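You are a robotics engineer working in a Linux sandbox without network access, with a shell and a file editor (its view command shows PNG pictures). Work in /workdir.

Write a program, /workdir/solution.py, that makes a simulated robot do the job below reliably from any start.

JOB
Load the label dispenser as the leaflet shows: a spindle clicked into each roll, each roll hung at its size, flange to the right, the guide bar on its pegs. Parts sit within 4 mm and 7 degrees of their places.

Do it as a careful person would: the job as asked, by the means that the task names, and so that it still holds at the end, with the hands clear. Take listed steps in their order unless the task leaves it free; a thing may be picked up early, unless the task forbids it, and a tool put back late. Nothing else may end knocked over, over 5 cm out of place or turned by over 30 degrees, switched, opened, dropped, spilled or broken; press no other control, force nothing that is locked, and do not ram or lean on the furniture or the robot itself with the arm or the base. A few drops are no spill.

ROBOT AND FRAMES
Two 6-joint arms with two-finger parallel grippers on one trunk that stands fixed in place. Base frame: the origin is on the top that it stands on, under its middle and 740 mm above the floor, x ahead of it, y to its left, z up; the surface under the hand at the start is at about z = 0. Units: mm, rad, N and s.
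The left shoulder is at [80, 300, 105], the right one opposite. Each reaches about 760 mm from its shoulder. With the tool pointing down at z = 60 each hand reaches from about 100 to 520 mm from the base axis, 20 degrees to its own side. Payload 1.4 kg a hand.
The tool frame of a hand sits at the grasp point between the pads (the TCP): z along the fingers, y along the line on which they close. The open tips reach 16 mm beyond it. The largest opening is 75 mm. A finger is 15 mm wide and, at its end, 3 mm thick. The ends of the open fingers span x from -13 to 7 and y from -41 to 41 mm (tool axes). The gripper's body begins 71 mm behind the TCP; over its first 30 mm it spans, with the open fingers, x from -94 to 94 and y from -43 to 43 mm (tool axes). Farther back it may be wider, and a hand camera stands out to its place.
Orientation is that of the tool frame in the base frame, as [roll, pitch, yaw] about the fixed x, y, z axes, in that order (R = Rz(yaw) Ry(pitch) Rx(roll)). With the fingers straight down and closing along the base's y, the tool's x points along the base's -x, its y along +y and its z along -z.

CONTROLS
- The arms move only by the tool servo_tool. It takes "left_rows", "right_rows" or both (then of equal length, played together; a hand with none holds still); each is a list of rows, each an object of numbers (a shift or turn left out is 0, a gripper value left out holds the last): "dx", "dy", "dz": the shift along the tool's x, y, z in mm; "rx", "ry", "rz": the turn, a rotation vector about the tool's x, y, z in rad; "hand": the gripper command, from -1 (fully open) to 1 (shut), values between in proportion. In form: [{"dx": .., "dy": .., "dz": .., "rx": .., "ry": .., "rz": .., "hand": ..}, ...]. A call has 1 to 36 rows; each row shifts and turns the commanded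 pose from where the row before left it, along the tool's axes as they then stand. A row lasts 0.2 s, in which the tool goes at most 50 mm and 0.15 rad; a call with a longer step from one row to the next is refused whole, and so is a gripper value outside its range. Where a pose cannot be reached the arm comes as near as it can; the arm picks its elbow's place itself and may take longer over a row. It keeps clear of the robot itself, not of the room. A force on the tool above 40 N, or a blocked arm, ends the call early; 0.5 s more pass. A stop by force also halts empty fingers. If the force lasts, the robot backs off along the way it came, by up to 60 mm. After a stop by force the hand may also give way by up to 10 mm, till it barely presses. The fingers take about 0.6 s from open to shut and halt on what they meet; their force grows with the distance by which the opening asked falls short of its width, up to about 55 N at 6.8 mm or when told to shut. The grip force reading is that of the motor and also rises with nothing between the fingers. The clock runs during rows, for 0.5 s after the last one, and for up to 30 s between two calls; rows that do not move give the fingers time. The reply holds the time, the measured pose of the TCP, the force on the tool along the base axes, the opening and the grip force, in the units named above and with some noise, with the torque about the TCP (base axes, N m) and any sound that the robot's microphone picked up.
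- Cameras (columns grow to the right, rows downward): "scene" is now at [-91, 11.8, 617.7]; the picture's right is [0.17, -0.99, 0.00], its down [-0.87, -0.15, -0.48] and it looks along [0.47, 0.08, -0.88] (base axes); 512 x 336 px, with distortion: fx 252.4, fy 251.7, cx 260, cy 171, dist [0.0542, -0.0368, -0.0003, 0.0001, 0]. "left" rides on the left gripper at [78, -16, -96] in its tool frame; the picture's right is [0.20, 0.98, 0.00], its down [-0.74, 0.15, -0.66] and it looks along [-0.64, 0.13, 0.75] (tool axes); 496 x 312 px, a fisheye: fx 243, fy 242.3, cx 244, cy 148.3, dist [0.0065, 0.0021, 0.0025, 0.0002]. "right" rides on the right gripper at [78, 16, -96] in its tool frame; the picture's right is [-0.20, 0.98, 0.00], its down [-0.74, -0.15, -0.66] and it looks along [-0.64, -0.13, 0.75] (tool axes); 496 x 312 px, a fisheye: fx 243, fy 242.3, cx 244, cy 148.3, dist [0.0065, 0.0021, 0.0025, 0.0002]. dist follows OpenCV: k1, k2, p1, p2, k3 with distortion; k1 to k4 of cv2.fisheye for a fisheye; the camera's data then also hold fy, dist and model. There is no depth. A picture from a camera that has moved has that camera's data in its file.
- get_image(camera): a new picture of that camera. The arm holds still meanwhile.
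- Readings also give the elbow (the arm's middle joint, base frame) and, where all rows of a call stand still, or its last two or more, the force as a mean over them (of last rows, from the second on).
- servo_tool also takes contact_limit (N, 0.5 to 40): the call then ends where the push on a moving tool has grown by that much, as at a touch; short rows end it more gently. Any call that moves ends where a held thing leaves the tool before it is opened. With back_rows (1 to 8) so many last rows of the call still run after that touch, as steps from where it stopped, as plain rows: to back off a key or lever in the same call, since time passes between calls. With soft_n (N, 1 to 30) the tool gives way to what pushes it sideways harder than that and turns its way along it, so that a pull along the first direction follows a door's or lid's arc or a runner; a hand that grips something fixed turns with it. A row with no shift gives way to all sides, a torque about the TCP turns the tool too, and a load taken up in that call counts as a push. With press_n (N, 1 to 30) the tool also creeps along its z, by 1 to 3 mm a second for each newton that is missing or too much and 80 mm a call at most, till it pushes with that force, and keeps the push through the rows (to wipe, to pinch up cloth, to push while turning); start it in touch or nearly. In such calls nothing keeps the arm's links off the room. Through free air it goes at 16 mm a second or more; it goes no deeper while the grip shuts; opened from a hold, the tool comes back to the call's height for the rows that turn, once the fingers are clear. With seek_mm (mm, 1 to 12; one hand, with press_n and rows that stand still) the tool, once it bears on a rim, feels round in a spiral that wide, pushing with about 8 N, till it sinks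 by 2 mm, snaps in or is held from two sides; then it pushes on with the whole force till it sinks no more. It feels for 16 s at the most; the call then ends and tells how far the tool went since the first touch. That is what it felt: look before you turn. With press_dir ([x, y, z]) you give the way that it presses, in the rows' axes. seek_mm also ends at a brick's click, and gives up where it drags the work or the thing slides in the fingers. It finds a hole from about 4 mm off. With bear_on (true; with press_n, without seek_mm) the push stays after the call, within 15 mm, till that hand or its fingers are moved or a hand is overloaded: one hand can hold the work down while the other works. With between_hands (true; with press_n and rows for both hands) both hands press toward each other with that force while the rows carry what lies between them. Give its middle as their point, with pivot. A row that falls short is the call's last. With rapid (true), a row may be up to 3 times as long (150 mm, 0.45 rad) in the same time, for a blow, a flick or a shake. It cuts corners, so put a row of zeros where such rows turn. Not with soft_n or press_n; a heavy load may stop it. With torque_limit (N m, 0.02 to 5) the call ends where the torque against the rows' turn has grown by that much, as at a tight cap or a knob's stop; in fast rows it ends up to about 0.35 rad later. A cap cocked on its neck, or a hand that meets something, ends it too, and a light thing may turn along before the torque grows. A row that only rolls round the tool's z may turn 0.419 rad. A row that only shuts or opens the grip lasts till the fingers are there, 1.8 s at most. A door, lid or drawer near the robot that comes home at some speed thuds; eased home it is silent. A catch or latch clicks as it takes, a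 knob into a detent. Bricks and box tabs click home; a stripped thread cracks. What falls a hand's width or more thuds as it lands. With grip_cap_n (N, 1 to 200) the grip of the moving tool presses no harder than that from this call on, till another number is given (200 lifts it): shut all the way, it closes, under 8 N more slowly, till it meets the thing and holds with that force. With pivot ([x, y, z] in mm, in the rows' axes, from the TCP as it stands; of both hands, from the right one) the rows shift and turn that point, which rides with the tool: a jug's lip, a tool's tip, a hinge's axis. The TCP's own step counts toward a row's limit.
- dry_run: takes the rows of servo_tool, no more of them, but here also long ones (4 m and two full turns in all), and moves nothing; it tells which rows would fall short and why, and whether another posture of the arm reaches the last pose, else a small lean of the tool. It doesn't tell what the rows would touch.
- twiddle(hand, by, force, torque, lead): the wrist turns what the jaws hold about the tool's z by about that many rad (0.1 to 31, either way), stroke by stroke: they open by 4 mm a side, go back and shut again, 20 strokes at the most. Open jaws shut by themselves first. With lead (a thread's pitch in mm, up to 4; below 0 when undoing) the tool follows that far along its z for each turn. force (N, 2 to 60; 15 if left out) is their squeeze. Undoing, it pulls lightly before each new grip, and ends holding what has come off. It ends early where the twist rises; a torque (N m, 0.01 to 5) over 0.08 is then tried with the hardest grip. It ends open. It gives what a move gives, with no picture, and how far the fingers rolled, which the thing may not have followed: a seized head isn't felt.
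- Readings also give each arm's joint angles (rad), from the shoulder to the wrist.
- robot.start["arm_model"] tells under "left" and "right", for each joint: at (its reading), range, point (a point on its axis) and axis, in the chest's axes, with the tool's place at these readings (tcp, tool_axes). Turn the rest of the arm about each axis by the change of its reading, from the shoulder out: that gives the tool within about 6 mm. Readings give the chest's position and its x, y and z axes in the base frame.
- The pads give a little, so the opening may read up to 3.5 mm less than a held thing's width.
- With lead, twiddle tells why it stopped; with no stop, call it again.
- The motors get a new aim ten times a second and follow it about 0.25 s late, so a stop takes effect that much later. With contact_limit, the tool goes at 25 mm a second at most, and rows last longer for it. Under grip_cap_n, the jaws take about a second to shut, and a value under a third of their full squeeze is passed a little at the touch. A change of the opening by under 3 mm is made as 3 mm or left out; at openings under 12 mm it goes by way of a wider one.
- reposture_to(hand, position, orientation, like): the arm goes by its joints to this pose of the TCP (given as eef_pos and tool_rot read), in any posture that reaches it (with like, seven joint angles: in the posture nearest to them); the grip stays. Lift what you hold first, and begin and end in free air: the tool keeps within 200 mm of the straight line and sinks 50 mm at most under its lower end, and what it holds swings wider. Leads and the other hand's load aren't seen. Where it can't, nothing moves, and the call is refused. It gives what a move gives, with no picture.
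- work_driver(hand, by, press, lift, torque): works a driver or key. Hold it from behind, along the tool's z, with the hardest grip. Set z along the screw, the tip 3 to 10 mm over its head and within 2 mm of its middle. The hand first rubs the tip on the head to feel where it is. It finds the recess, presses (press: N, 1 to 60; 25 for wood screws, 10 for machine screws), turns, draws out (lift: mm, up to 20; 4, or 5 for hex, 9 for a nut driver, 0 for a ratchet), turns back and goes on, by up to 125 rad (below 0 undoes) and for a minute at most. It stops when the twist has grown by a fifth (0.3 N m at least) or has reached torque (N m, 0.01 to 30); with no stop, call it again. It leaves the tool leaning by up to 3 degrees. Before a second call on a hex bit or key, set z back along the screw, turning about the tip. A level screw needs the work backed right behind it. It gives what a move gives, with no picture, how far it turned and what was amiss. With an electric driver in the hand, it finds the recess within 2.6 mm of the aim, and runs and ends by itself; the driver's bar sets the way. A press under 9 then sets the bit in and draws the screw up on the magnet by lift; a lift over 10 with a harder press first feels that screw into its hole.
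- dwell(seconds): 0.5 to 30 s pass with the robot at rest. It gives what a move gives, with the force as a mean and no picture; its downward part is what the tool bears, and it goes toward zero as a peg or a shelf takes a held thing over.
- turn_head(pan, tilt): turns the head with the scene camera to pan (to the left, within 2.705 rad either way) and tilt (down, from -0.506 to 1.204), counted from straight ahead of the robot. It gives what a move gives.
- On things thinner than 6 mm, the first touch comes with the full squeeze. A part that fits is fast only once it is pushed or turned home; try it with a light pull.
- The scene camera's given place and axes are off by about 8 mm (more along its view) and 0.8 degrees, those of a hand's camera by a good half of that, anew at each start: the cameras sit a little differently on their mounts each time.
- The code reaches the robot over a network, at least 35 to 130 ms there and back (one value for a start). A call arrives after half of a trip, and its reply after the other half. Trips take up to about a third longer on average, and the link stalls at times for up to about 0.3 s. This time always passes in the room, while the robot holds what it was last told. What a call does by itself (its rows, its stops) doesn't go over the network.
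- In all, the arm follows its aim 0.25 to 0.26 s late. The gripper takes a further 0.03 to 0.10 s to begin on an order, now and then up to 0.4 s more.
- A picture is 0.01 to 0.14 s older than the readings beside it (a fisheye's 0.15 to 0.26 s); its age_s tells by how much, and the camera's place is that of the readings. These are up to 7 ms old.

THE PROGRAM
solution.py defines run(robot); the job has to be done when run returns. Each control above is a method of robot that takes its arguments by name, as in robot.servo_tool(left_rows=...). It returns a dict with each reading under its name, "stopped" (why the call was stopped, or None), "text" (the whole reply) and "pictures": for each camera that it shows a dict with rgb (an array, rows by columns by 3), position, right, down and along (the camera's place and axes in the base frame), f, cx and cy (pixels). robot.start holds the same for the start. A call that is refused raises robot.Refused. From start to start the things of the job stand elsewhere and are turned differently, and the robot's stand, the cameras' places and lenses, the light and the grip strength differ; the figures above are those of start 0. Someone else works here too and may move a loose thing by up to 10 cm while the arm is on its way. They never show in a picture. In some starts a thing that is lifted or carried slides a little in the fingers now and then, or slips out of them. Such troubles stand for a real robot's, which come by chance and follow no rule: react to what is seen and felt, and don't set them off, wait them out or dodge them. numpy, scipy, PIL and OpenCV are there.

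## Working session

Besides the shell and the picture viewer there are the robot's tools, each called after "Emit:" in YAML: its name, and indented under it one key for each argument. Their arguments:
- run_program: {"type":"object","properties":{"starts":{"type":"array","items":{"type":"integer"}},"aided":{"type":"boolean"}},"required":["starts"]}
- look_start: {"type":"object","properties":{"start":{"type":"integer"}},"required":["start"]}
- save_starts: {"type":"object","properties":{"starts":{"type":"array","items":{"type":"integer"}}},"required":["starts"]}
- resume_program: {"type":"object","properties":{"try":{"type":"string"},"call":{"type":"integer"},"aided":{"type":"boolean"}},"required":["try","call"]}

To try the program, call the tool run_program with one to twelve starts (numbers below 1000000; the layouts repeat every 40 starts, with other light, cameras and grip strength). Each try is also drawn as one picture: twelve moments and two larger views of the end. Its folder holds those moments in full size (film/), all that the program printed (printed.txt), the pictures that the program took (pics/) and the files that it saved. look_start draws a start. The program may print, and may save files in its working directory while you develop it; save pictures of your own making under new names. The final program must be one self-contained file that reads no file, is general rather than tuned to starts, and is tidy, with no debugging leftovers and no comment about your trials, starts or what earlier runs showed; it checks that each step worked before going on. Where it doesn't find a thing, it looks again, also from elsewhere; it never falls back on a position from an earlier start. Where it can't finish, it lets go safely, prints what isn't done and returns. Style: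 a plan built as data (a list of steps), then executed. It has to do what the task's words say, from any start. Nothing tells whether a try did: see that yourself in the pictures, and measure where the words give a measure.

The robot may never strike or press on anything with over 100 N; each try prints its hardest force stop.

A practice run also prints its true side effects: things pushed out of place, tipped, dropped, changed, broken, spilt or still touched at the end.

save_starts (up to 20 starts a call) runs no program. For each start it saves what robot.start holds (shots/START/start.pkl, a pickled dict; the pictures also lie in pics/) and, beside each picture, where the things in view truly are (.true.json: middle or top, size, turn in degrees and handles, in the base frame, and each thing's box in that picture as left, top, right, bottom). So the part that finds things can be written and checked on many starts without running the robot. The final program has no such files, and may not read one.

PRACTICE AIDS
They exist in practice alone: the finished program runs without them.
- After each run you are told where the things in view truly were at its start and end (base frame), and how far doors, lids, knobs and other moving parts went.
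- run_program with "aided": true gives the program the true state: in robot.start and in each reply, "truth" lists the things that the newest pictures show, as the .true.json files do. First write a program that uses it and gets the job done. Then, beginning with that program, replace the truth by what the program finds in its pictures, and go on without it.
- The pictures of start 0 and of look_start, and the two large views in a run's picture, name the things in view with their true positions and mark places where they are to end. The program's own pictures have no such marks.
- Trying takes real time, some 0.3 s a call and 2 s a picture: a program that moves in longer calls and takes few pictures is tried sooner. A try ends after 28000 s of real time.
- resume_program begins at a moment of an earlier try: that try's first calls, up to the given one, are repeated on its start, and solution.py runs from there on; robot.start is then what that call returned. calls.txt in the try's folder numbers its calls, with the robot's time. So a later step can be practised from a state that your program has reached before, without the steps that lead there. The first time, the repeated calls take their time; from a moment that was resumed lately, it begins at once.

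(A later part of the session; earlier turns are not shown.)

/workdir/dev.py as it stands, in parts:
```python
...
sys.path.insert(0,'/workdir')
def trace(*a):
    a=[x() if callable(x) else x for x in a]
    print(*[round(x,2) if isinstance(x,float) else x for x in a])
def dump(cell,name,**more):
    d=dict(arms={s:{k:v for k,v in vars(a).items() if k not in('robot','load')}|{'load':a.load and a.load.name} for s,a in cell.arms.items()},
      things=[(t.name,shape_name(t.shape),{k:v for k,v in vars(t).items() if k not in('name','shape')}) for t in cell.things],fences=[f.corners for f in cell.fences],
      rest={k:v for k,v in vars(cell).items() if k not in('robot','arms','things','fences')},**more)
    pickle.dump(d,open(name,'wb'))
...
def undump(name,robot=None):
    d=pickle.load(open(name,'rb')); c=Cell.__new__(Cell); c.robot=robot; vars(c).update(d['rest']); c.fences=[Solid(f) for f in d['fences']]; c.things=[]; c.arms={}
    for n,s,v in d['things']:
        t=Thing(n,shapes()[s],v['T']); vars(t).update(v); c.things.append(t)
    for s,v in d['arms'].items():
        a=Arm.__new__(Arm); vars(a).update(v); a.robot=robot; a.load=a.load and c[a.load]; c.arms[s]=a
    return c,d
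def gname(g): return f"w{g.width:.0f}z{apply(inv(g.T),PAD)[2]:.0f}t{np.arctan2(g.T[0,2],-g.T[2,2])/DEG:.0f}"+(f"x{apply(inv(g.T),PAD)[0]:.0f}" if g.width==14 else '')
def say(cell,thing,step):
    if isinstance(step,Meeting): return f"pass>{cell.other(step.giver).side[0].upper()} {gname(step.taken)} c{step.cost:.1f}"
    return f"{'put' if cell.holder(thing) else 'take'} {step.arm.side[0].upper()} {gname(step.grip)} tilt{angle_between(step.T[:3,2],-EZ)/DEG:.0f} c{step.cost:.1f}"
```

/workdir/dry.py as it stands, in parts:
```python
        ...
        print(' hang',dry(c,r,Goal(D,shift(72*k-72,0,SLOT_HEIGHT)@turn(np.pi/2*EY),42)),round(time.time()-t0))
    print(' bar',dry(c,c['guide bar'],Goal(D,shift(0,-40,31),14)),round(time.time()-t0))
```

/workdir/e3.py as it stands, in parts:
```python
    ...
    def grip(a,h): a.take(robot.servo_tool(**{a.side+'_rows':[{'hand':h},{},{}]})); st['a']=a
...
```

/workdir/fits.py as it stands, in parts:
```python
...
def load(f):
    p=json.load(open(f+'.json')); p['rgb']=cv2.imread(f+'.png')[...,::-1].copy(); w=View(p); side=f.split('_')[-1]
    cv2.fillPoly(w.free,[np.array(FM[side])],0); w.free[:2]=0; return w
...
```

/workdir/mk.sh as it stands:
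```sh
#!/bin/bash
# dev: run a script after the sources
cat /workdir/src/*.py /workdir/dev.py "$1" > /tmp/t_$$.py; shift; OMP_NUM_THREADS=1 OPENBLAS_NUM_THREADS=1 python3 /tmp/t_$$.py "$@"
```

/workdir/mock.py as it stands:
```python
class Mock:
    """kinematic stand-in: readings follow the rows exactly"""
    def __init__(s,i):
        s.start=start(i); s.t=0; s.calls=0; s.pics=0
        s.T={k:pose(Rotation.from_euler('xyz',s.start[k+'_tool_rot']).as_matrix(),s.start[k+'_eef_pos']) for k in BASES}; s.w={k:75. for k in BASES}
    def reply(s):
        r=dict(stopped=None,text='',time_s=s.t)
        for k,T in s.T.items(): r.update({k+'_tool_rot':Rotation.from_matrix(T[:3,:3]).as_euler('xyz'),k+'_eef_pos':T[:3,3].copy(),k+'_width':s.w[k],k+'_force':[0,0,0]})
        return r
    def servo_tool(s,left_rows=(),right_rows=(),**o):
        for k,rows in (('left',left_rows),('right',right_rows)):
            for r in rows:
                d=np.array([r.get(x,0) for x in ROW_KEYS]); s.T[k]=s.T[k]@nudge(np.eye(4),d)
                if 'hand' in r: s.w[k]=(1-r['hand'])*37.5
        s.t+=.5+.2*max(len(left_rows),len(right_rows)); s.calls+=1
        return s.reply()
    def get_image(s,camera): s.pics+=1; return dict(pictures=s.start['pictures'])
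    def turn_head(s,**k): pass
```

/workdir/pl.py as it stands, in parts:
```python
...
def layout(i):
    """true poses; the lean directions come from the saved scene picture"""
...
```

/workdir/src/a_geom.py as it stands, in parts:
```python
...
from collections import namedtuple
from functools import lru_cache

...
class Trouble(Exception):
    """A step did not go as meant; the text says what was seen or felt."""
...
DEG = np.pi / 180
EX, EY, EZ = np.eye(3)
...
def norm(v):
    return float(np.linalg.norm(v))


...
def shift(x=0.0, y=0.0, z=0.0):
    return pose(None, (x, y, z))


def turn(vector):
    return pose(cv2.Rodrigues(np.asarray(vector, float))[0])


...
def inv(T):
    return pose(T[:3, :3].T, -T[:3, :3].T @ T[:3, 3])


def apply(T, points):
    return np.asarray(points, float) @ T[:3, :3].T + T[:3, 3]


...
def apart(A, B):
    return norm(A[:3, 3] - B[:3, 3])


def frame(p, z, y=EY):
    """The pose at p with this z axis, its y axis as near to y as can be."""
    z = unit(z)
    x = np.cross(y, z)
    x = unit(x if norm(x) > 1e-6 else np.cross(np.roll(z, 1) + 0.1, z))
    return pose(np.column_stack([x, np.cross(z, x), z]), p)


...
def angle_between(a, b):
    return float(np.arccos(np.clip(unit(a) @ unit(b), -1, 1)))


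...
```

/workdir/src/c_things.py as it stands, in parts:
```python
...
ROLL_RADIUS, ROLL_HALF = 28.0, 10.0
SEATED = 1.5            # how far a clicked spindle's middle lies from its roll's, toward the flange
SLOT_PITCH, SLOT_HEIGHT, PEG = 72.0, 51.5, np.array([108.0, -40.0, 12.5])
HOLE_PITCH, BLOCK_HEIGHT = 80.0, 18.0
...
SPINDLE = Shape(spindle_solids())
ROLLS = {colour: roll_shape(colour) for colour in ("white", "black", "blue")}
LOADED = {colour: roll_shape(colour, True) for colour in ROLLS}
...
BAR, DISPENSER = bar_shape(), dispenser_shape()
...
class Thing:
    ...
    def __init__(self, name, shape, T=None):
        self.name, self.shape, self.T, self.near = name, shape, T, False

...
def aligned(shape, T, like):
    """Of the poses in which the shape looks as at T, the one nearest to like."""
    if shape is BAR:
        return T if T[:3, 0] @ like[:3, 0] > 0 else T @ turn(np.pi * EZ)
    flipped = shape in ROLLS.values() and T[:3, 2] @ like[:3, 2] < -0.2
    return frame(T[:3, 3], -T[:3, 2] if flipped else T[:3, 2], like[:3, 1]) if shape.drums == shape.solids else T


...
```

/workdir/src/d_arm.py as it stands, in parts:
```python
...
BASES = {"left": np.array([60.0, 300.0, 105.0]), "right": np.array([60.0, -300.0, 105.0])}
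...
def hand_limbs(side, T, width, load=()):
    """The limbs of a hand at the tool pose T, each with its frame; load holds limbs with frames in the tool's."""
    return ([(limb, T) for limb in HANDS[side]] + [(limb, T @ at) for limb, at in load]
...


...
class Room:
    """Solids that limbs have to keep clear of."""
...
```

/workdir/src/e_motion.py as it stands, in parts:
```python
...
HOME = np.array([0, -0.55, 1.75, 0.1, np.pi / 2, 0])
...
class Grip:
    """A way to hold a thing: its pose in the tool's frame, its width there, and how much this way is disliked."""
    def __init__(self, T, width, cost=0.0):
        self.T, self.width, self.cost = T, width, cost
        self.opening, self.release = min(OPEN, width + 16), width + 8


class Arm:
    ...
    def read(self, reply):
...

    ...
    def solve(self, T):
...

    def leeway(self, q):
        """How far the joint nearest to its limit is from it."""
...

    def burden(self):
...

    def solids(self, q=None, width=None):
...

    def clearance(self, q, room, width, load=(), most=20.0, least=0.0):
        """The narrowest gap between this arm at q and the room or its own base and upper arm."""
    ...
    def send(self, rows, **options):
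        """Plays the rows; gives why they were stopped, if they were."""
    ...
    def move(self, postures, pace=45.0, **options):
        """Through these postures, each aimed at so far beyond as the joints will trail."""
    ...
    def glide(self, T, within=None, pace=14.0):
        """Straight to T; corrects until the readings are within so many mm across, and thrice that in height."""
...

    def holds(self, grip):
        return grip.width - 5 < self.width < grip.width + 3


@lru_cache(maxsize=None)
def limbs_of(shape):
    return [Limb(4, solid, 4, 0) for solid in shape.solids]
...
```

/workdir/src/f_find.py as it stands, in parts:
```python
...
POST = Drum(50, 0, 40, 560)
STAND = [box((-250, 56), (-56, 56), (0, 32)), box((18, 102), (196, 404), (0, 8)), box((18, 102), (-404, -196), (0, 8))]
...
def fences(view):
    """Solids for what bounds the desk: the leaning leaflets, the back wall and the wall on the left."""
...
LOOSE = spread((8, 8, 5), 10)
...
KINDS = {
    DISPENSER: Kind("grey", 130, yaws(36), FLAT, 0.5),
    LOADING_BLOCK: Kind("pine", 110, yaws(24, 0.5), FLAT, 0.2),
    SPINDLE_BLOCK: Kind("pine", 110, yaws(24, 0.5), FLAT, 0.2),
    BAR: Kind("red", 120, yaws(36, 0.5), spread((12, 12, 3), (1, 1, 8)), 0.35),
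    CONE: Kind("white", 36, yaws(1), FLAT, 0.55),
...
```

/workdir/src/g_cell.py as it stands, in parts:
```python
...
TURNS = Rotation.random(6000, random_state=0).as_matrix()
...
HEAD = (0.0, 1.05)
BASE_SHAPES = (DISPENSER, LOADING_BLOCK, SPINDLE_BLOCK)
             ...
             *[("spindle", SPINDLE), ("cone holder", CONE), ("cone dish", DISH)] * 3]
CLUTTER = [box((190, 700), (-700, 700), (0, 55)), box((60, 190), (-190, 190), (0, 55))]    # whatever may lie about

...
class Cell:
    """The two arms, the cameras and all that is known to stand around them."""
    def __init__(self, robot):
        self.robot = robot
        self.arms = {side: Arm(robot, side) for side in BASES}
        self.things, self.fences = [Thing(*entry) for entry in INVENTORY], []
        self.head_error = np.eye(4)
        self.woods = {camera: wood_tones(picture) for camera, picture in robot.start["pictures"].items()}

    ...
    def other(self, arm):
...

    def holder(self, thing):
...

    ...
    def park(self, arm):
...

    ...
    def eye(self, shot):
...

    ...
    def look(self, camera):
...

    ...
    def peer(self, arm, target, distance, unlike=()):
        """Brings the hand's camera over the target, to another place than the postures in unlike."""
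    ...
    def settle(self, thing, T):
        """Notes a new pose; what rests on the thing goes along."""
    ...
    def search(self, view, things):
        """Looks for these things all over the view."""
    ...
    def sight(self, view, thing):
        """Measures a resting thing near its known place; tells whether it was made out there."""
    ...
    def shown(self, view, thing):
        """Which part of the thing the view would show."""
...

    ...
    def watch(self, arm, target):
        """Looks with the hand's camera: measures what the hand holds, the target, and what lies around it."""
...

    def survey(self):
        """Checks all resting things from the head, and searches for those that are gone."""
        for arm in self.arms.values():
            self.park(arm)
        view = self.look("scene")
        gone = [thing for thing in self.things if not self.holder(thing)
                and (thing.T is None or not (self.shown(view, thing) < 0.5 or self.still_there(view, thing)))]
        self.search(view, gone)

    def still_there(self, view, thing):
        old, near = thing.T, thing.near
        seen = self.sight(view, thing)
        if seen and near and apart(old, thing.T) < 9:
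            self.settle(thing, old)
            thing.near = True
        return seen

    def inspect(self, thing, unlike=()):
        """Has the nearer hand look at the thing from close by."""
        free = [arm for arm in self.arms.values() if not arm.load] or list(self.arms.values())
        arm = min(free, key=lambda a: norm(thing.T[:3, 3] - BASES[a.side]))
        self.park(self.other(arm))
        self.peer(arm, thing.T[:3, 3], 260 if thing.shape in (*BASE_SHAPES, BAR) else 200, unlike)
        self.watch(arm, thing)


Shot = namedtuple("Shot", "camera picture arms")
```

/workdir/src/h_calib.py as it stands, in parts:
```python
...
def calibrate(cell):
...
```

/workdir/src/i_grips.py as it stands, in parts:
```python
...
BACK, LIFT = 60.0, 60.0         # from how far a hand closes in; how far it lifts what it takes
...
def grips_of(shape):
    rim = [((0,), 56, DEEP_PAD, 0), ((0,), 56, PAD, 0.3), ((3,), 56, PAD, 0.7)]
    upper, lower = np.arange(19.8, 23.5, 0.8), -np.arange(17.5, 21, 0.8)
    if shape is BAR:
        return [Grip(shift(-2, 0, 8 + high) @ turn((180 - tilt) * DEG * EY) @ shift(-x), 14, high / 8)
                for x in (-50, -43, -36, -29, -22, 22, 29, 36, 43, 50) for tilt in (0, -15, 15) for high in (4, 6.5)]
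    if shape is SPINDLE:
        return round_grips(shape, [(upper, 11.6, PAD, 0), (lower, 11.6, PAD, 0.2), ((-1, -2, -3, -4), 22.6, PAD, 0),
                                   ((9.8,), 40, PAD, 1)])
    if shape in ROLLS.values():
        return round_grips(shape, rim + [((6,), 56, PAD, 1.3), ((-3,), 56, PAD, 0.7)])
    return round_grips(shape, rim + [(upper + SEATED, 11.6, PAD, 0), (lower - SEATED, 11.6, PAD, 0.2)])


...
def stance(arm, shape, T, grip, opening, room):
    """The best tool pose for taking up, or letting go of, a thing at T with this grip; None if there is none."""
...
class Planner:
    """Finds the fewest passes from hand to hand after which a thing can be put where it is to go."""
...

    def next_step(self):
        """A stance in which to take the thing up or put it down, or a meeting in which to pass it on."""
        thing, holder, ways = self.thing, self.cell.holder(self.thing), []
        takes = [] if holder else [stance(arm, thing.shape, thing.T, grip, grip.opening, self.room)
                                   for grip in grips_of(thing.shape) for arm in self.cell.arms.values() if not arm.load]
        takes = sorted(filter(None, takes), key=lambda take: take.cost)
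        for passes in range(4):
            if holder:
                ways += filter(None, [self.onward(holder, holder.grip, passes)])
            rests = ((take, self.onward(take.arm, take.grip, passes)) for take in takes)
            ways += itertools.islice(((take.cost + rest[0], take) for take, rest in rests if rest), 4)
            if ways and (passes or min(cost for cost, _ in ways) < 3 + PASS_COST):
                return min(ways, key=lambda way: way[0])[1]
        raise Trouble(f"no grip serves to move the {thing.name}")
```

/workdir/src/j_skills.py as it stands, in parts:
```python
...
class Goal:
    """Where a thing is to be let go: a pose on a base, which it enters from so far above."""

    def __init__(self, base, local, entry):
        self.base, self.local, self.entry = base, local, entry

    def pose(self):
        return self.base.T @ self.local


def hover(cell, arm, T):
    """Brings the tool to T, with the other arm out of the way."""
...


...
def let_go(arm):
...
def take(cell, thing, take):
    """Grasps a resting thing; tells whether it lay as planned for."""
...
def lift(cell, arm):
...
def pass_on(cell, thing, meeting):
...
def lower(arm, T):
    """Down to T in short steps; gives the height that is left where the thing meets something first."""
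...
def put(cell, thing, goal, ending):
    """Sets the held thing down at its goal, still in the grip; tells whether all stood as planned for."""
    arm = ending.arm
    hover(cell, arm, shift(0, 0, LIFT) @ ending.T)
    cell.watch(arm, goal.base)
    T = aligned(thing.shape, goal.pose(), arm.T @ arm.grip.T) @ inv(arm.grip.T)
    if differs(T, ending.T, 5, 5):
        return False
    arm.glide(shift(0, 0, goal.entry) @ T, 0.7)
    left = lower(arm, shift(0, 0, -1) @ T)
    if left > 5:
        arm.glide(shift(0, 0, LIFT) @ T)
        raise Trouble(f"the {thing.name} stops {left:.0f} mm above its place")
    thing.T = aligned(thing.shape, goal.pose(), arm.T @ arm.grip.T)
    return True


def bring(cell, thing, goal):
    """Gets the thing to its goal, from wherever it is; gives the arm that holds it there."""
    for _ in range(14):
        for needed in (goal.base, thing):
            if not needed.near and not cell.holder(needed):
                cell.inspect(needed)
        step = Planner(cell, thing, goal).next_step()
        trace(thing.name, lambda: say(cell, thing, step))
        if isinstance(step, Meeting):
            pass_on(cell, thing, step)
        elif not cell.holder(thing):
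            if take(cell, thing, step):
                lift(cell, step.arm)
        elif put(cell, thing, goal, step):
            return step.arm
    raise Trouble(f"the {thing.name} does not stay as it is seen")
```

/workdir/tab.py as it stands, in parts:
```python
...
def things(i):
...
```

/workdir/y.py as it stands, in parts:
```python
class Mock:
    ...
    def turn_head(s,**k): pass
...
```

```bash
cd /workdir; python3 - <<'E'
def sub(f,a,b,n=1):
    s=open(f).read(); assert a in s,(f,a); open(f,'w').write(s.replace(a,b) if n==0 else s.replace(a,b,n))
s=open('src/i_grips.py').read()
a=s.index("    if shape is BAR:\n        return [Grip("); b=s.index("    if shape is SPINDLE:")
s=s[:a]+'''    if shape is BAR:        # the fingers have to fit between two hanging rolls
        return [Grip(shift(-2, 0, 14.5) @ turn((180 + tilt) * DEG * EY) @ shift(x + gap), 14)
                for x, tilt in ((34, 15), (42, 8), (50, 0)) for gap in (0, -SLOT_PITCH)]
'''+s[b:]
open('src/i_grips.py','w').write(s)
sub('src/e_motion.py',"width + 16), width + 8","width + 16), width + 7")
sub('dry.py',"shift(0,-40,31),14","shift(0,-40,36.5),14")
sub('src/c_things.py',"self.name, self.shape, self.T, self.near = name, shape, T, False","self.name, self.shape, self.T, self.near, self.failures = name, shape, T, False, 0")
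E
cat > src/k_steps.py <<'E'
# ---------------------------------------------------------------- the steps of the job

HOLES = [shift(x, 0, BLOCK_HEIGHT + ROLL_HALF) for x in (0, -HOLE_PITCH, HOLE_PITCH)]
UNCLICKED = shift(0, 0, 5)          # where a spindle stands in a roll before it is pressed home
SLOTS = {colour: shift((k - 1) * SLOT_PITCH, 0, SLOT_HEIGHT) @ turn(np.pi / 2 * EY) for k, colour in enumerate(ROLLS)}
ON_PEGS = shift(0, PEG[1], PEG[2] + 6)


def rests_at(cell, thing, T, across, along, degrees):
    """Whether the thing lies at T within so many mm across and along its z, and so many degrees."""
    if thing.T is None or cell.holder(thing):
        return False
    off = apply(inv(T), thing.T[:3, 3])
    return norm(off[:2]) < across and abs(off[2]) < along and angle_between(thing.T[:3, 2], T[:3, 2]) < degrees * DEG


def press_stance(cell, T, *but):
    """How a hand best pushes straight down on a spindle that stands at T."""
    room = cell.room(*but)
    stances = [stance(arm, SPINDLE, T, grip, grip.opening, room) for arm in cell.arms.values() for grip in PRESS_GRIPS]
    return min(filter(None, stances), key=lambda s: s.cost, default=None)


def good_holes(cell):
    """The loading block's holes over which a spindle can be pressed home."""
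    small = [thing for thing in cell.things if KINDS[thing.shape].allowed is LOOSE]
    return [hole for hole in HOLES if press_stance(cell, cell["loading block"].T @ hole @ UNCLICKED, *small)]


def spindle_in(cell, roll):
    return next((thing for thing in cell.things if thing.shape is SPINDLE and roll.T is not None
                 and rests_at(cell, thing, roll.T @ UNCLICKED, 6, 10, 25)), None)


def is_loaded(cell, colour):
    return cell[f"{colour} roll"].shape is LOADED[colour]


def is_seated(cell, colour):
    block, roll = cell["loading block"], cell[f"{colour} roll"]
    return is_loaded(cell, colour) or (block.near and roll.near and any(
        rests_at(cell, roll, block.T @ hole, 3, 5, 6) for hole in good_holes(cell)))


def seat(cell, colour):
    """Lays the roll over a hole of the loading block, which leaves room for the spindle's stub."""
    block, roll = cell["loading block"], cell[f"{colour} roll"]
    if cell.confirm(block, roll):
        return
    holes = good_holes(cell)
    if not holes:
        raise Trouble("the loading block is out of reach")

    def nearest(hole):
        place = (block.T @ hole)[:2, 3]
        return min(((norm(thing.T[:2, 3] - place), thing) for thing in cell.things if thing.T is not None
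                    and thing is not roll and KINDS[thing.shape].allowed is LOOSE), key=lambda pair: pair[0])

    hole = max(holes, key=lambda hole: min(nearest(hole)[0], 75))
    room, neighbour = nearest(hole)
    if room > 60:
        deliver(cell, roll, Goal(block, hole, 9))
    else:
        take_up(cell, neighbour)
        set_aside(cell, cell.holder(neighbour))


def has_spindle(cell, colour):
    return is_loaded(cell, colour) or spindle_in(cell, cell[f"{colour} roll"]) is not None


def insert(cell, colour):
    """Stands a spindle in the roll, flange up."""
    roll = cell[f"{colour} roll"]
    spindles = [thing for thing in cell.things if thing.shape is SPINDLE]
    spindle = min(spindles, key=lambda s: (not cell.holder(s), s.T is None, s.failures,
                                           0 if s.T is None else apart(s.T, roll.T)))
    spindle.failures += 1
    deliver(cell, spindle, Goal(roll, UNCLICKED, 36))


def click(cell, colour):
    """Presses the spindle home."""
    roll = cell[f"{colour} roll"]
    spindle = spindle_in(cell, roll)
    spindle.T = frame(spindle.T[:3, 3], EZ, spindle.T[:3, 1])
    step = press_stance(cell, spindle.T, spindle)
    if not step:
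        raise Trouble("no hand gets over the spindle")
    if not take(cell, spindle, step):
        return
    arm, heard = step.arm, False
    for force in (18, 30, 30):
        if not heard:
            arm.press(force)
            heard = "click" in arm.heard
            trace("  press", force, apply(inv(roll.T), arm.T[:3, 3]), arm.force, arm.heard[-300:])
    spindle.T = roll.T @ (shift(0, 0, SEATED) if heard else UNCLICKED)
    let_go(arm)
    if not heard:
        raise Trouble("the spindle does not click")
    cell.things.remove(spindle)
    roll.shape = LOADED[colour]


def is_hung(cell, colour):
    roll = cell[f"{colour} roll"]
    return roll.near and rests_at(cell, roll, cell["dispenser"].T @ SLOTS[colour], 3.5, 4, 8)


def hang(cell, colour):
    deliver(cell, cell[f"{colour} roll"], Goal(cell["dispenser"], SLOTS[colour], 42))


def is_barred(cell, _):
    bar, T = cell["guide bar"], cell["dispenser"].T @ ON_PEGS
    return bar.near and rests_at(cell, bar, T, 3, 4, 3) and abs(bar.T[:3, 1] @ T[:3, 0]) < 0.03


def fit_bar(cell, _):
    deliver(cell, cell["guide bar"], Goal(cell["dispenser"], shift(0, 0, 18) @ ON_PEGS, 6))


Step = namedtuple("Step", "text is_done do colour")
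PLAN = [step for colour, size in zip(ROLLS, ("M", "L", "XL")) for step in (
    Step(f"lay roll {size} on the loading block", is_seated, seat, colour),
    Step(f"stand a spindle in roll {size}", has_spindle, insert, colour),
    Step(f"click the spindle into roll {size}", is_loaded, click, colour),
    Step(f"hang roll {size} at its size", is_hung, hang, colour))]
PLAN += [Step("put the guide bar on its pegs", is_barred, fit_bar, None)]
E
time ./mk.sh dry.py 0 9 18 | grep bar
```

```text
 bar take L w14z6t0x-52 tilt0 c1.0 > put L w14z6t0x-52 tilt0 c2.8 7
 bar take L w14z5t-8x-44 tilt8 c1.3 > put L w14z5t-8x-44 tilt8 c2.2 5
 bar take L w14z5t-8x-44 tilt8 c1.3 > put L w14z5t-8x-44 tilt8 c2.2 4
real	0m17.010s
user	0m16.792s
sys	0m0.140s
```

```bash
cd /workdir; python3 - <<'E'
def sub(f,a,b,n=1):
    s=open(f).read(); assert a in s,(f,a); open(f,'w').write(s.replace(a,b) if n==0 else s.replace(a,b,n))
def cut(f,a,b,new):
    s=open(f).read(); i=s.index(a); j=s.index(b,i) if b else len(s); open(f,'w').write(s[:i]+new+s[j:])
sub('src/e_motion.py','''    def holds(self, grip):''','''    def press(self, force):
        """Pushes straight down for a moment."""
        self.send([{}] * 10, press_n=force, press_dir=(-self.T[2, :3]).tolist())
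        self.aim, self.way = self.q, np.zeros(6)

    def holds(self, grip):''')
cut('src/g_cell.py','    def survey(self):','Shot = namedtuple','''    def survey(self):
        """Checks all resting things from the head, and searches for those that are gone."""
        for arm in self.arms.values():
            self.park(arm)
        view = self.look("scene")
        for base in self.things[:len(BASE_SHAPES)]:
            if base.T is not None and not self.still_there(view, base):
                old = base.T
                self.search(view, [base])
                new, base.T = base.T, old
                self.settle(base, old if new is None else new)
        self.search(view, [thing for thing in self.things[::1] if not self.holder(thing) and (
            thing.T is None or not (thing.shape in BASE_SHAPES or self.still_there(view, thing)))])

    def still_there(self, view, thing):
        old, near = thing.T, thing.near
        if self.shown(view, thing) < 0.5:
            return near or not thing.failures
        seen = self.sight(view, thing)
        if seen and near and apart(old, thing.T) < 9:
            self.settle(thing, old)
            thing.near = True
        return seen

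    def hunt(self, thing):
        """Looks for the thing from the head, then with the hands all over the desk."""
        self.survey()
        for x, y in SEARCH_PLACES:
            arm = self.arms["left" if y > 0 else "right"]
            if thing.T is None:
                self.park(self.other(arm))
                with suppress(Trouble):
                    self.peer(arm, np.array([x, y, 0]), 330)
                    self.search(self.look(arm.side), [thing])
        if thing.T is None:
            raise Trouble(f"the {thing.name} is not to be found")

    def inspect(self, thing):
        """Has the nearer hand look at the thing from close by."""
        free = [arm for arm in self.arms.values() if not arm.load] or list(self.arms.values())
        arm = min(free, key=lambda a: norm(thing.T[:3, 3] - BASES[a.side]))
        self.park(self.other(arm))
        self.peer(arm, thing.T[:3, 3], 260 if thing.shape in (*BASE_SHAPES, BAR) else 200, thing.viewed[-2:])
        thing.viewed.append(arm.q)
        self.watch(arm, thing)

    def confirm(self, *things):
        """Takes a close look at the first of these things that needs one; tells whether there was such a one."""
        for thing in things:
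            if not thing.near and not self.holder(thing):
                if thing.T is None:
                    self.hunt(thing)
                self.inspect(thing)
                return True
        return False


''')
sub('src/g_cell.py','self.things[::1]','self.things')
sub('src/g_cell.py','CLUTTER = [','SEARCH_PLACES = [(x, s * y) for s in (1, -1) for x, y in ((400, 100), (180, 100), (250, 300), (450, 330), (300, 500), (60, 480))]\nCLUTTER = [')
sub('src/c_things.py',"self.name, self.shape, self.T, self.near, self.failures = name, shape, T, False, 0","self.name, self.shape, self.T, self.near = name, shape, T, False\n        self.failures, self.viewed = 0, []      # troubles with it; postures from which it was inspected")
sub('src/a_geom.py',"from functools","from contextlib import suppress\nfrom functools")
cut('src/i_grips.py','    def next_step(self):','        for passes in range(4):','''    def next_step(self):
        """A stance in which to take the thing up or put it down, or a meeting in which to pass it on."""
        thing, holder, ways = self.thing, self.cell.holder(self.thing), []
        takes = [] if holder else ways_to_take(self.cell, thing)
''')
sub('src/i_grips.py','''@lru_cache(maxsize=None)
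def handshakes''','''def ways_to_take(cell, thing):
    """Stances, the best first; after troubles with the thing, others get their chance."""
    room, chance = cell.room(thing), np.random.default_rng(thing.failures)
    takes = filter(None, (stance(arm, thing.shape, thing.T, grip, grip.opening, room)
                          for grip in grips_of(thing.shape) for arm in cell.arms.values() if not arm.load))
    takes = [take._replace(cost=take.cost + chance.uniform(0, thing.failures / 2)) for take in takes]
    return sorted(takes, key=lambda take: take.cost)


@lru_cache(maxsize=None)
def handshakes''')
cut('src/j_skills.py','def bring(cell',None,'''def set_aside(cell, arm):
    """Lays what the hand holds on a free spot of the desk, as low as it goes."""
    thing, grip = arm.load, arm.grip
    hand = np.vstack([apply(T, limb.points) for limb, T in hand_limbs(arm.side, np.eye(4), grip.release)])
    turns = TURNS[TURNS[:, 2, 2] < -0.4]
    heights = np.maximum(2 - (turns[:, 2] @ apply(grip.T, thing.shape.corners).T).min(1), 5 - (turns[:, 2] @ hand.T).min(1))
    lowest = np.argsort(heights + turns[:, 2] @ grip.T[:3, 3])[:40]
    places = sorted(itertools.product(range(150, 460, 30), range(-450, 460, 30)), key=lambda p: norm(p - arm.T[:2, 3]))
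    room, others = cell.room(thing), Room([POST, *STAND, *cell.fences, *cell.solids(thing)])
    for margin, k, place in itertools.product((30, 10), lowest, places):
        T = pose(turns[k], (*place, heights[k]))
        postures = arm.solve(np.array([T, shift(0, 0, LIFT) @ T, T @ shift(0, 0, -BACK)]))
        if (arm.leeway(postures).min() > 0.05
                and others.clearance([(limb, T @ at) for limb, at in arm.burden()], margin + 1, margin) > margin
                and all(arm.clearance(q, room, grip.release, (), 4, 3) > 3 for q in postures)):
            hover(cell, arm, shift(0, 0, LIFT) @ T)
            arm.glide(shift(0, 0, 25) @ T)
            lower(arm, T)
            thing.T, thing.near = arm.T @ grip.T, False
            return let_go(arm)
    raise Trouble(f"there is no room to lay the {thing.name} down")


def empty_hands(cell, but=None):
    for arm in cell.arms.values():
        if arm.load not in (None, but):
            set_aside(cell, arm)


def clear_away(cell, thing):
    empty_hands(cell)
    if not cell.confirm(thing):
        takes = ways_to_take(cell, thing)
        if not takes:
            raise Trouble(f"the {thing.name} is in the way")
        if take(cell, thing, takes[0]):
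            lift(cell, takes[0].arm)
            set_aside(cell, takes[0].arm)


def advance(cell, thing, goal):
    """Does the next part of getting the thing to its goal: a look, a grasp, a pass or the setting down."""
    empty_hands(cell, thing)
    cell.subject = thing
    if cell.confirm(goal.base, thing):
        return
    step = Planner(cell, thing, goal).next_step()
    trace(thing.name, lambda: say(cell, thing, step))
    if isinstance(step, Meeting):
        pass_on(cell, thing, step)
    elif not cell.holder(thing):
        if take(cell, thing, step):
            lift(cell, step.arm)
    elif put(cell, thing, goal, step):
        let_go(step.arm)
        cell.watch(step.arm, thing)


''')
sub('src/j_skills.py',"thing.T = aligned(thing.shape, goal.pose(), arm.T @ arm.grip.T)\n","thing.T = aligned(thing.shape, shift(0, 0, -goal.drop) @ goal.pose(), arm.T @ arm.grip.T)\n")
cut('src/j_skills.py','    """Where a thing is to be let go','    def pose(self)','''    """A pose on a base. The thing enters it from so far above, and may drop the last few mm into it."""

    def __init__(self, base, local, entry, drop=0.0):
        self.base, self.local, self.entry, self.drop = base, shift(0, 0, drop) @ local, entry - drop, drop

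''')
sub('src/g_cell.py',"        self.head_error = np.eye(4)\n","        self.head_error, self.subject = np.eye(4), None      # subject: the thing being worked on\n")
f='src/k_steps.py'
sub(f,"deliver(","advance(",0)
sub(f,"""        take_up(cell, neighbour)
        set_aside(cell, cell.holder(neighbour))""","        clear_away(cell, neighbour)")
sub(f,"    spindle.failures += 1\n","")
sub(f,'Goal(cell["dispenser"], shift(0, 0, 18) @ ON_PEGS, 6)','Goal(cell["dispenser"], ON_PEGS, 26, 18)')
sub(f,'ON_PEGS = ','PRESS_GRIPS = [grip for grip in grips_of(SPINDLE) if grip.width < 12 and grip.T[2, 2] < -0.96]\nON_PEGS = ')
cut(f,'Step = namedtuple',None,'''def is_ready(cell, _):
    return cell.calibrated


def get_ready(cell, _):
    """Learns the room, and how arms and cameras err."""
    if not cell.fences:
        for arm in cell.arms.values():
            arm.move([HOME])
        cell.robot.turn_head(pan=HEAD[0], tilt=HEAD[1])
        cell.fences = fences(cell.look("scene"))
    calibrate(cell)
    cell.calibrated = True
    cell.survey()


def is_checked(cell, _):
    return cell.checked


def check(cell, _):
    """With the hands clear, sees that all is still in place."""
    cell.survey()
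    cell.checked = True


Step = namedtuple("Step", "text is_done do colour")
PLAN = [Step("look around", is_ready, get_ready, None),
        *(step for colour, size in zip(ROLLS, ("M", "L", "XL")) for step in (
            Step(f"lay roll {size} on the loading block", is_seated, seat, colour),
            Step(f"stand a spindle in roll {size}", has_spindle, insert, colour),
            Step(f"click the spindle into roll {size}", is_loaded, click, colour),
            Step(f"hang roll {size} at its size", is_hung, hang, colour))),
        Step("put the guide bar on its pegs", is_barred, fit_bar, None),
        Step("check the work, with the hands clear", is_checked, check, None)]
MOST_TURNS, MOST_TROUBLES = 150, 14


def recover(cell):
    """After a trouble: notes what the hands still hold, draws them back and looks afresh."""
    reply = cell.robot.dwell(seconds=0.5)
    if cell.subject:
        cell.subject.failures += 1
    for arm in cell.arms.values():
        arm.read(reply)
        if arm.load and not arm.holds(arm.grip):
            arm.load.T, arm.load.near, arm.load = None, False, None
        if arm.T[2, 3] < 100:
            with suppress(Trouble):
                arm.glide(shift(0, 0, LIFT) @ arm.T if arm.load else arm.T @ shift(0, 0, -BACK))
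    if cell.calibrated:
        cell.survey()


def execute(cell):
    """Always works on the first step of the plan that is not, or no longer, done; gives the steps left."""
    troubles = 0
    for _ in range(MOST_TURNS):
        step = next((step for step in PLAN if not step.is_done(cell, step.colour)), None)
        if step is None or troubles > MOST_TROUBLES:
            break
        trace(lambda: mark(cell, step))
        try:
            cell.checked = False
            step.do(cell, step.colour)
        except (Trouble, cell.robot.Refused) as trouble:
            print(f"{step.text}: {trouble}")
            trace("TROUBLE", trouble)
            troubles += 1
            with suppress(Trouble, cell.robot.Refused):
                recover(cell)
    return [step for step in PLAN if not (cell.calibrated and step.is_done(cell, step.colour))]


def run(robot):
    cell = Cell(robot)
    left = execute(cell)
    for finish in (lambda: empty_hands(cell), *(lambda arm=arm: cell.park(arm) for arm in cell.arms.values())):
        with suppress(Trouble, robot.Refused):
            finish()
    print("Not done: " + "; ".join(step.text for step in left) if left else "The dispenser is loaded.")
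''')
sub('src/g_cell.py',"        self.woods = {","        self.calibrated = self.checked = False\n        self.woods = {")
cut('dev.py','def trace(','def dump','''CLOCK=dict(t=0,n=0,pic=0); LOG=None
def trace(*a):
    a=[x() if callable(x) else x for x in a]
    print(f"[{CLOCK['t']:.0f}s c{CLOCK['n']} p{CLOCK['pic']}]",*[round(x,2) if isinstance(x,float) else x for x in a],file=LOG,flush=True)
def mark(cell,step):
    dump(cell,f"cell_{CLOCK['n']}.pkl"); return '== '+step.text
class Counted:
    def __init__(s,r): s.r=r; s.start=r.start; s.Refused=r.Refused
    def __getattr__(s,k):
        def f(**a):
            x=getattr(s.r,k)(**a); CLOCK['n']+=1; CLOCK['t']=x.get('time_s',CLOCK['t'])
            if k=='get_image': CLOCK['pic']=CLOCK['n']
            if 'heard' in x['text'] or 'sound' in x['text'] or x['stopped']: trace('    TEXT',x['stopped'],[l for l in x['text'].split('\\n') if 'sound' in l or 'heard' in l])
            return x
        return f
_snap=Cell.snap
def _snap2(s,camera):
    x=_snap(s,camera)
    if LOG: dump(s,f"shot_{CLOCK['n']}.pkl",shot=(x.camera,x.arms))
    return x
Cell.snap=_snap2
''')
sub('dev.py',"a.load=a.load and c[a.load]","a.load=None if a.load is None else c.things[a.load]")
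sub('dev.py',"{'load':a.load and a.load.name}","{'load':cell.things.index(a.load) if a.load else None}")
sub('dev.py',"if k not in('robot','arms','things','fences')}","if k not in('robot','arms','things','fences','subject')}")
sub('dev.py',"c.robot=robot; vars(c)","c.robot=robot; c.subject=None; vars(c)")
sub('dev.py',"def dump(cell,name,**more):\n","def dump(cell,name,**more):\n")
sub('dev.py',"{k:v for k,v in vars(a).items() if k not in('robot','load')}","{k:v for k,v in vars(a).items() if k not in('robot','load','grip')}|{'grip':a.grip and (a.grip.T,a.grip.width)}")
sub('dev.py',"vars(a).update(v); a.robot=robot;","vars(a).update(v); a.robot=robot; a.grip=a.grip and Grip(*a.grip);")
E
cat > e.py <<'E'
_run=run
def run(robot):
    global LOG,MOST_TROUBLES
    LOG=open('trace.txt','w'); MOST_TROUBLES=2
    _run(Counted(robot))
E
./bld.sh e.py; cat > t.py <<'E'
exec(open('pl.py').read())
c=layout(0); t=time.time(); print(len(good_holes(c)),time.time()-t,[gname(g) for g in PRESS_GRIPS])
E
./mk.sh t.py
```

```text
3 0.01916027069091797 ['w12z22t-15', 'w12z20t0', 'w12z21t15']
```

Emit:
run_program:
  starts: [0,3]

```text
start 0: the program ran to its end; ended at 255 s after 107 calls; force stops 0; side effects: none; picture: runs/011_start0/film.png
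truly, at the start (base frame, mm): dispenser base middle [290.0, 24.0, 32.0], turned -86.0 degrees; label roll middle [257.0, 266.0, 28.0], turned -78.0 degrees; label roll middle [432.0, 170.0, 10.0], turned 10.0 degrees; label roll middle [179.0, 250.0, 28.0], turned 22.0 degrees; guide bar middle [156.0, 67.0, 6.0], turned 112.0 degrees; roll spindle middle [299.0, -214.0, 15.0], turned 105.0 degrees; roll spindle middle [429.0, -271.0, 15.0], turned -68.0 degrees; roll spindle middle [427.0, -34.0, 15.0], turned -33.0 degrees; cone holder middle [400.0, -322.0, 21.0], turned -90.0 degrees; cone holder middle [315.0, -322.0, 21.0], turned -90.0 degrees; cone dish middle [399.0, -405.0, 6.0], turned -90.0 degrees; loading block middle [257.0, 266.0, 9.0], turned -78.0 degrees; cone dish middle [307.0, -405.0, 6.0], turned -90.0 degrees; cone holder middle [230.0, -322.0, 21.0], turned -90.0 degrees; spindle block middle [310.0, -150.0, 9.0], turned -90.0 degrees; cone dish middle [215.0, -405.0, 6.0], turned -90.0 degrees
truly, at the end (base frame, mm): dispenser base middle [290.0, 24.0, 32.0], turned -86.0 degrees; label roll middle [255.0, 269.0, 28.0], turned -78.0 degrees; label roll middle [432.0, 170.0, 10.0], turned 10.0 degrees; label roll middle [179.0, 250.0, 28.0], turned 22.0 degrees; guide bar middle [156.0, 67.0, 6.0], turned 112.0 degrees; roll spindle middle [299.0, -214.0, 15.0], turned 105.0 degrees; roll spindle middle [429.0, -271.0, 15.0], turned -68.0 degrees; roll spindle middle [255.0, 269.0, 30.0], turned -125.0 degrees
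click the spindle into roll M: the spindle does not click
click the spindle into roll M: no hand gets over the spindle
click the spindle into roll M: no hand gets over the spindle
Not done: stand a spindle in roll M; click the spindle into roll M; hang roll M at its size; lay roll L on the loading block; stand a spindle in roll L; click the spindle into roll L; hang roll L at its size; stand a spindle in roll XL; click the spindle into roll XL; hang roll XL at its size; put the guide bar on its pegs; check the work, with the hands clear

start 3: the program ran to its end; ended at 330 s after 147 calls; force stops 0; side effects: none; picture: runs/011_start3/film.png
truly, at the start (base frame, mm): dispenser base middle [332.0, -29.0, 32.0], turned -94.0 degrees; label roll middle [204.0, 304.0, 10.0], turned 104.0 degrees; label roll middle [286.0, 243.0, 25.0], turned 80.0 degrees; label roll middle [128.0, 196.0, 28.0], turned -114.0 degrees; guide bar middle [172.0, -63.0, 6.0], turned 106.0 degrees; roll spindle middle [183.0, -247.0, 28.0], turned 90.0 degrees; roll spindle middle [263.0, -247.0, 28.0], turned 90.0 degrees; roll spindle middle [343.0, -247.0, 28.0], turned 90.0 degrees; cone holder middle [350.0, -372.0, 21.0], turned -90.0 degrees; spindle block middle [263.0, -247.0, 9.0], turned -90.0 degrees; cone holder middle [265.0, -372.0, 21.0], turned -90.0 degrees; cone dish middle [349.0, -455.0, 6.0], turned -90.0 degrees; loading block middle [235.0, 199.0, 9.0], turned -85.0 degrees; cone dish middle [257.0, -455.0, 6.0], turned -90.0 degrees; cone holder middle [180.0, -372.0, 21.0], turned -90.0 degrees; thread stand leaflet middle [534.0, -550.0, 133.0], turned -90.0 degrees
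truly, at the end (base frame, mm): dispenser base middle [332.0, -29.0, 32.0], turned -94.0 degrees; label roll middle [229.0, 198.0, 28.0], turned 63.0 degrees; label roll middle [285.0, 244.0, 25.0], turned 80.0 degrees; label roll middle [127.0, 196.0, 28.0], turned -114.0 degrees; guide bar middle [172.0, -63.0, 6.0], turned 106.0 degrees; roll spindle middle [183.0, -247.0, 28.0], turned 90.0 degrees; roll spindle middle [229.0, 198.0, 30.0], turned 170.0 degrees; roll spindle middle [343.0, -247.0, 28.0], turned 90.0 degrees
stand a spindle in roll M: the spindle stops 12 mm above its place
stand a spindle in roll M: the spindle stops 13 mm above its place
click the spindle into roll M: the spindle does not click
Not done: click the spindle into roll M; hang roll M at its size; lay roll L on the loading block; stand a spindle in roll L; click the spindle into roll L; hang roll L at its size; lay roll XL on the loading block; stand a spindle in roll XL; click the spindle into roll XL; hang roll XL at its size; put the guide bar on its pegs; check the work, with the hands clear
```

```bash
cd /workdir; cut -c1-420 runs/011_start0/trace.txt
```

```text
[0s c0 p0] == look around
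[8s c5 p5] scene 0.69 1.0 [ 2.68  0.29 -4.02  0.31 -0.88  0.19]
[19s c7 p7] left 0.64 0.65 [ 12.71 -18.32   9.03  -1.35  -2.02  -0.08]
[27s c9 p9] left 0.69 0.99 [ 8.23 -0.04  5.32 -0.43 -0.36  0.15]
[38s c12 p12] left 0.76 0.74 [-1.1   2.35  0.91 -0.49 -0.05 -0.4 ]
[41s c14 p14] left 0.65 0.52 [-0.11  0.92 -0.31  0.13 -0.32 -0.1 ]
[51s c17 p17] left 0.68 0.85 [-0.76 -2.78  1.3  -0.15  0.23 -0.21]
[56s c19 p19] left 0.7 0.74 [ 0.62  2.47 -0.04  0.06 -0.56  0.03]
[60s c21 p21] left 0.71 0.95 [ 1.55  2.26  0.31 -0.09 -0.2   0.24]
[64s c23 p23] scene 0.68 1.0 [ 0.7   0.02 -0.4   0.04 -0.91 -0.02]
[75s c25 p25] right 0.67 0.69 [ 2.18  9.16 10.16  1.46 -2.03  0.96]
[85s c28 p28] right 0.63 0.87 [-2.43  4.48 -0.13  0.28  1.3   0.2 ]
[90s c30 p30] right 0.72 0.93 [ 1.78 -1.35  0.77  0.48  0.33 -0.35]
[98s c32 p32] right 0.68 0.72 [ 2.07 -0.58  0.04  0.33  0.07 -0.51]
[102s c34 p34] right 0.68 0.97 [ 1.17  0.17  1.13  0.46 -0.08 -0.31]
[109s c36 p36] right 0.66 0.86 [-1.29 -1.37 -0.69 -0.13 -0.18  0.1 ]
[117s c38 p38] right 0.75 0.69 [ 2.23 -2.6  -1.57 -0.31 -1.03 -0.1 ]
[123s c40 p40] scene 0.69 1.0 [ 0.46  0.02 -0.08  0.05 -0.74 -0.  ]
[123s c40 p40] [[ 0.22 -0.39  0.82  2.23 -0.27 -0.19 -5.87 -0.22  4.06 -0.19 -0.06  0.04 -1.02 -0.27  0.89  0.39 -0.3 ]
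 [ 0.67  0.1   0.29  2.14  0.62  1.54  0.07 -0.49 -0.27  0.14  0.41  0.13 -0.27  0.52  2.38 -0.34 -0.8 ]]
[123s c40 p40] [0.98 4.25 2.09 3.2  1.59 3.87 1.83 3.91 0.97 4.1  2.93 4.33 2.69 1.52 3.76 4.54 0.93]
[123s c41 p41]   sight dispenser 0.79 [301.4   25.33   0.01] 0
[123s c41 p41]   sight white roll 0.87 [256.4  267.77  26.04] 2
[123s c41 p41]   sight black roll 0.7 [429.6  171.08  10.82] 6
[123s c41 p41]   sight blue roll 0.72 [178.05 251.38  26.29] 7
[123s c41 p41]   sight spindle 0.77 [425.63 -32.85  13.77] 72
[123s c41 p41]   sight cone holder 0.77 [ 229.09 -322.4    20.97] 0
[123s c41 p41]   sight cone dish 0.81 [ 213.88 -404.33    5.39] 0
[123s c41 p41]   sight spindle 0.74 [ 431.67 -270.22   11.94] 72
[123s c41 p41]   sight cone holder 0.69 [ 397.34 -320.79   20.92] 0
[123s c41 p41]   sight cone dish 0.71 [ 305.46 -403.37    5.32] 0
[123s c41 p41]   sight spindle 0.73 [ 301.24 -211.78    9.08] 76
[123s c41 p41]   sight cone holder 0.68 [ 313.72 -321.87   20.91] 0
[123s c41 p41]   sight cone dish 0.68 [ 396.26 -402.73    5.32] 0
[123s c41 p41] == lay roll M on the loading block
[140s c43 p43]   sight loading block 0.85 [256.69 267.15   0.2 ] 0
[140s c43 p43]   sight white roll 0.84 [257.02 267.42  28.85] 2
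[140s c43 p43]   sight blue roll 0.84 [178.88 250.67  29.14] 4
[140s c43 p43] == stand a spindle in roll M
[149s c46 p46]   sight spindle block 0.85 [ 309.51 -148.26   -0.52] 0
[149s c46 p46]   sight spindle 0.82 [426.6  -32.3   13.66] 67
[149s c46 p46] == stand a spindle in roll M
[149s c46 p46] spindle take L w12z21t45 tilt22 c1.1
[159s c50 p50]   sight spindle 0.89 [426.92 -37.42  11.28] 62
[159s c50 p50] == stand a spindle in roll M
[159s c50 p50] spindle take R w12z23t-60 tilt4 c0.9
[169s c54 p54]   sight dispenser 0.81 [300.74  25.2   -0.25] 0
[169s c54 p54]   sight spindle 0.59 [425.51 -32.53  12.1 ] 68
[169s c54 p54] == stand a spindle in roll M
[169s c54 p54] spindle take L w12z21t45 tilt24 c1.2
[179s c57 p57]   sight spindle 0.87 [426.8  -37.43  11.17] 62
[179s c57 p57] == stand a spindle in roll M
[179s c57 p57] spindle take L w12z21t30 tilt35 c1.7
[181s c59 p59]   sight spindle 0.83 [426.44 -35.76  12.84] 63
[192s c68 p59]   shut left 10.4
[195s c71 p71]   in hand 0.62 [-4.76  0.11 -0.25  0.13 -4.49  0.18]
[195s c71 p71] == stand a spindle in roll M
[195s c71 p71] spindle put L w12z24t35 tilt35 c1.2
[199s c73 p73]   in hand 0.69 [-0.57  0.24  0.22 -0.51 -2.09 -0.34]
[199s c73 p73]   sight white roll 0.55 [257.59 267.93  28.96] 0
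[204s c76 p73]    lower [ 0.05  1.18 28.05] [-1.6 -1.1  1.9]
[205s c77 p73]    lower [-0.02  0.56 17.97] [-0.1 -0.7  1.6]
[207s c78 p73]    lower [-0.61 -0.47 10.1 ] [0.  0.2 1.6]
[208s c79 p73]    lower [0.5  0.88 2.13] [-1.  -0.9  1.8]
[210s c80 p73]    lower [ 0.03  0.   -1.16] [0.3 0.2 1.5]
[214s c83 p83]   sight spindle 0.83 [259.15 269.78  29.7 ] 3
[214s c83 p83] == click the spindle into roll M
[219s c86 p86]   sight spindle 0.83 [258.57 269.95  28.85] 2
[226s c91 p86]   shut left 10.4
[228s c92 p86]     TEXT None ['heard: snap']
[228s c92 p86]   press 18 [-0.53  1.53 26.21] [ 1.9 -0.9 19.9] 0.01, -0.557, 0.0, 1.759, 0.105, 1.578, -0.007]
right_elbow: [-60.0, -301.0, 329.1]
left joints allow a turn about the tool's z of: [2.094, -2.269]
chest position: [0.2, 0.2, 104.8]
chest axes: [[1.0, 0.0, 0.0002], [0.0, 1.0, 0.0002], [-0.0002, -0.0002, 1.0]]
head pan, tilt: [0.0, 1.051]
heard: snap
[231s c93 p86]   press 30 [-2.73  2.61 22.76] [ 1.7 -1.  30.7] nt angles: [0.01, -0.557, 0.0, 1.759, 0.105, 1.578, -0.007]
right_elbow: [-60.0, -301.0, 329.1]
left joints allow a turn about the tool's z of: [2.094, -2.269]
chest position: [0.2, 0.2, 104.8]
chest axes: [[1.0, 0.0, 0.0003], [0.0, 1.0, 0.0003], [-0.0003, -0.0003, 1.0]]
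head pan, tilt: [0.0, 1.051]
[233s c94 p86]   press 30 [-2.83  2.52 22.36] [ 1.  -0.1 32.8] nt angles: [0.01, -0.557, 0.0, 1.759, 0.105, 1.578, -0.007]
right_elbow: [-60.0, -301.0, 329.1]
left joints allow a turn about the tool's z of: [2.094, -2.269]
chest position: [0.2, 0.2, 104.8]
chest axes: [[1.0, 0.0, 0.0003], [0.0, 1.0, 0.0003], [-0.0003, -0.0003, 1.0]]
head pan, tilt: [0.0, 1.051]
[238s c96 p86] TROUBLE the spindle does not click
[246s c100 p100]   sight dispenser 0.79 [301.31  25.36   0.07] 0
[246s c100 p100]   sight loading block 0.76 [254.98 266.71   0.02] 0
[246s c100 p100]   sight spindle block 0.87 [ 308.61 -150.35   -0.35] 0
[246s c100 p100]   sight guide bar 0.77 [154.14  67.3    6.17] 0
[246s c100 p100]   sight white roll 0.61 [253.04 268.85  29.61] 8
[246s c100 p100]   sight black roll 0.71 [430.73 171.25   9.53] 6
[246s c100 p100]   sight blue roll 0.71 [177.66 251.42  27.34] 6
[246s c100 p100]   sight spindle 0.8 [254.37 270.39  25.85] 3
[246s c100 p100]   sight cone holder 0.77 [ 229.01 -322.34   20.98] 0
[246s c100 p100]   sight cone dish 0.81 [ 213.95 -404.36    5.39] 0
[246s c100 p100]   sight spindle 0.71 [ 433.27 -271.03    9.9 ] 73
[246s c100 p100]   sight cone holder 0.7 [ 397.39 -320.73   20.95] 0
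[246s c100 p100]   sight cone dish 0.71 [ 305.47 -403.19    5.32] 0
[246s c100 p100]   sight spindle 0.77 [ 302.9  -215.96    7.41] 66
[246s c100 p100]   sight cone holder 0.68 [ 313.67 -321.73   20.92] 0
[246s c100 p100]   sight cone dish 0.68 [ 396.4  -402.68    5.31] 0
[246s c100 p100] == click the spindle into roll M
[246s c100 p100] TROUBLE no hand gets over the spindle
[249s c103 p103]   sight dispenser 0.79 [301.48  25.29  -0.11] 0
[249s c103 p103]   sight loading block 0.75 [254.69 266.68   0.07] 0
[249s c103 p103]   sight spindle block 0.86 [ 308.65 -150.36   -0.33] 0
[249s c103 p103]   sight guide bar 0.78 [153.8   67.37   6.68] 0
[249s c103 p103]   sight white roll 0.56 [258.49 272.22  28.43] 16
[249s c103 p103]   sight black roll 0.71 [430.9  171.24   9.25] 7
[249s c103 p103]   sight blue roll 0.72 [177.6  251.32  27.31] 6
[249s c103 p103]   sight spindle 0.76 [254.56 270.55  25.37] 3
[249s c103 p103]   sight cone holder 0.77 [ 229.16 -322.47   20.96] 0
[249s c103 p103]   sight cone dish 0.81 [ 213.93 -404.3     5.41] 0
[249s c103 p103]   sight spindle 0.73 [ 434.55 -271.94    8.  ] 72
[249s c103 p103]   sight cone holder 0.69 [ 397.49 -320.78   20.93] 0
[249s c103 p103]   sight cone dish 0.72 [ 305.53 -403.27    5.31] 0
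[249s c103 p103]   sight spindle 0.75 [ 303.86 -213.24    5.48] 75
[249s c103 p103]   sight cone holder 0.67 [ 313.55 -321.58   20.93] 0
[249s c103 p103]   sight cone dish 0.69 [ 396.27 -402.75    5.3 ] 0
[249s c103 p103] == click the spindle into roll M
[249s c103 p103] TROUBLE no hand gets over the spindle
[252s c106 p106]   sight dispenser 0.79 [301.34  25.29  -0.02] 0
[252s c106 p106]   sight loading block 0.75 [254.82 266.62   0.07] 0
[252s c106 p106]   sight spindle block 0.86 [ 308.62 -150.36   -0.34] 0
[252s c106 p106]   sight guide bar 0.76 [153.98  67.12   6.5 ] 0
[252s c106 p106]   sight white roll 0.54 [258.43 272.13  28.65] 17
[252s c106 p106]   sight black roll 0.72 [430.64 170.82   9.9 ] 5
[252s c106 p106]   sight blue roll 0.72 [177.55 251.2   27.39] 8
[252s c106 p106]   sight cone holder 0.78 [ 229.17 -322.48   20.97] 0
[252s c106 p106]   sight cone dish 0.81 [ 213.86 -404.36    5.42] 0
[252s c106 p106]   sight spindle 0.72 [ 435.75 -272.84    6.39] 73
[252s c106 p106]   sight cone holder 0.69 [ 397.52 -320.69   20.94] 0
[252s c106 p106]   sight cone dish 0.71 [ 305.48 -403.42    5.31] 0
[252s c106 p106]   sight spindle 0.76 [ 305.05 -217.09    4.17] 65
[252s c106 p106]   sight cone holder 0.68 [ 313.69 -321.76   20.93] 0
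[252s c106 p106]   sight cone dish 0.69 [ 396.17 -402.69    5.3 ] 0
[252s c106 p106]   sight spindle 0.73 [ 300.5  -215.38   12.03] 60
```

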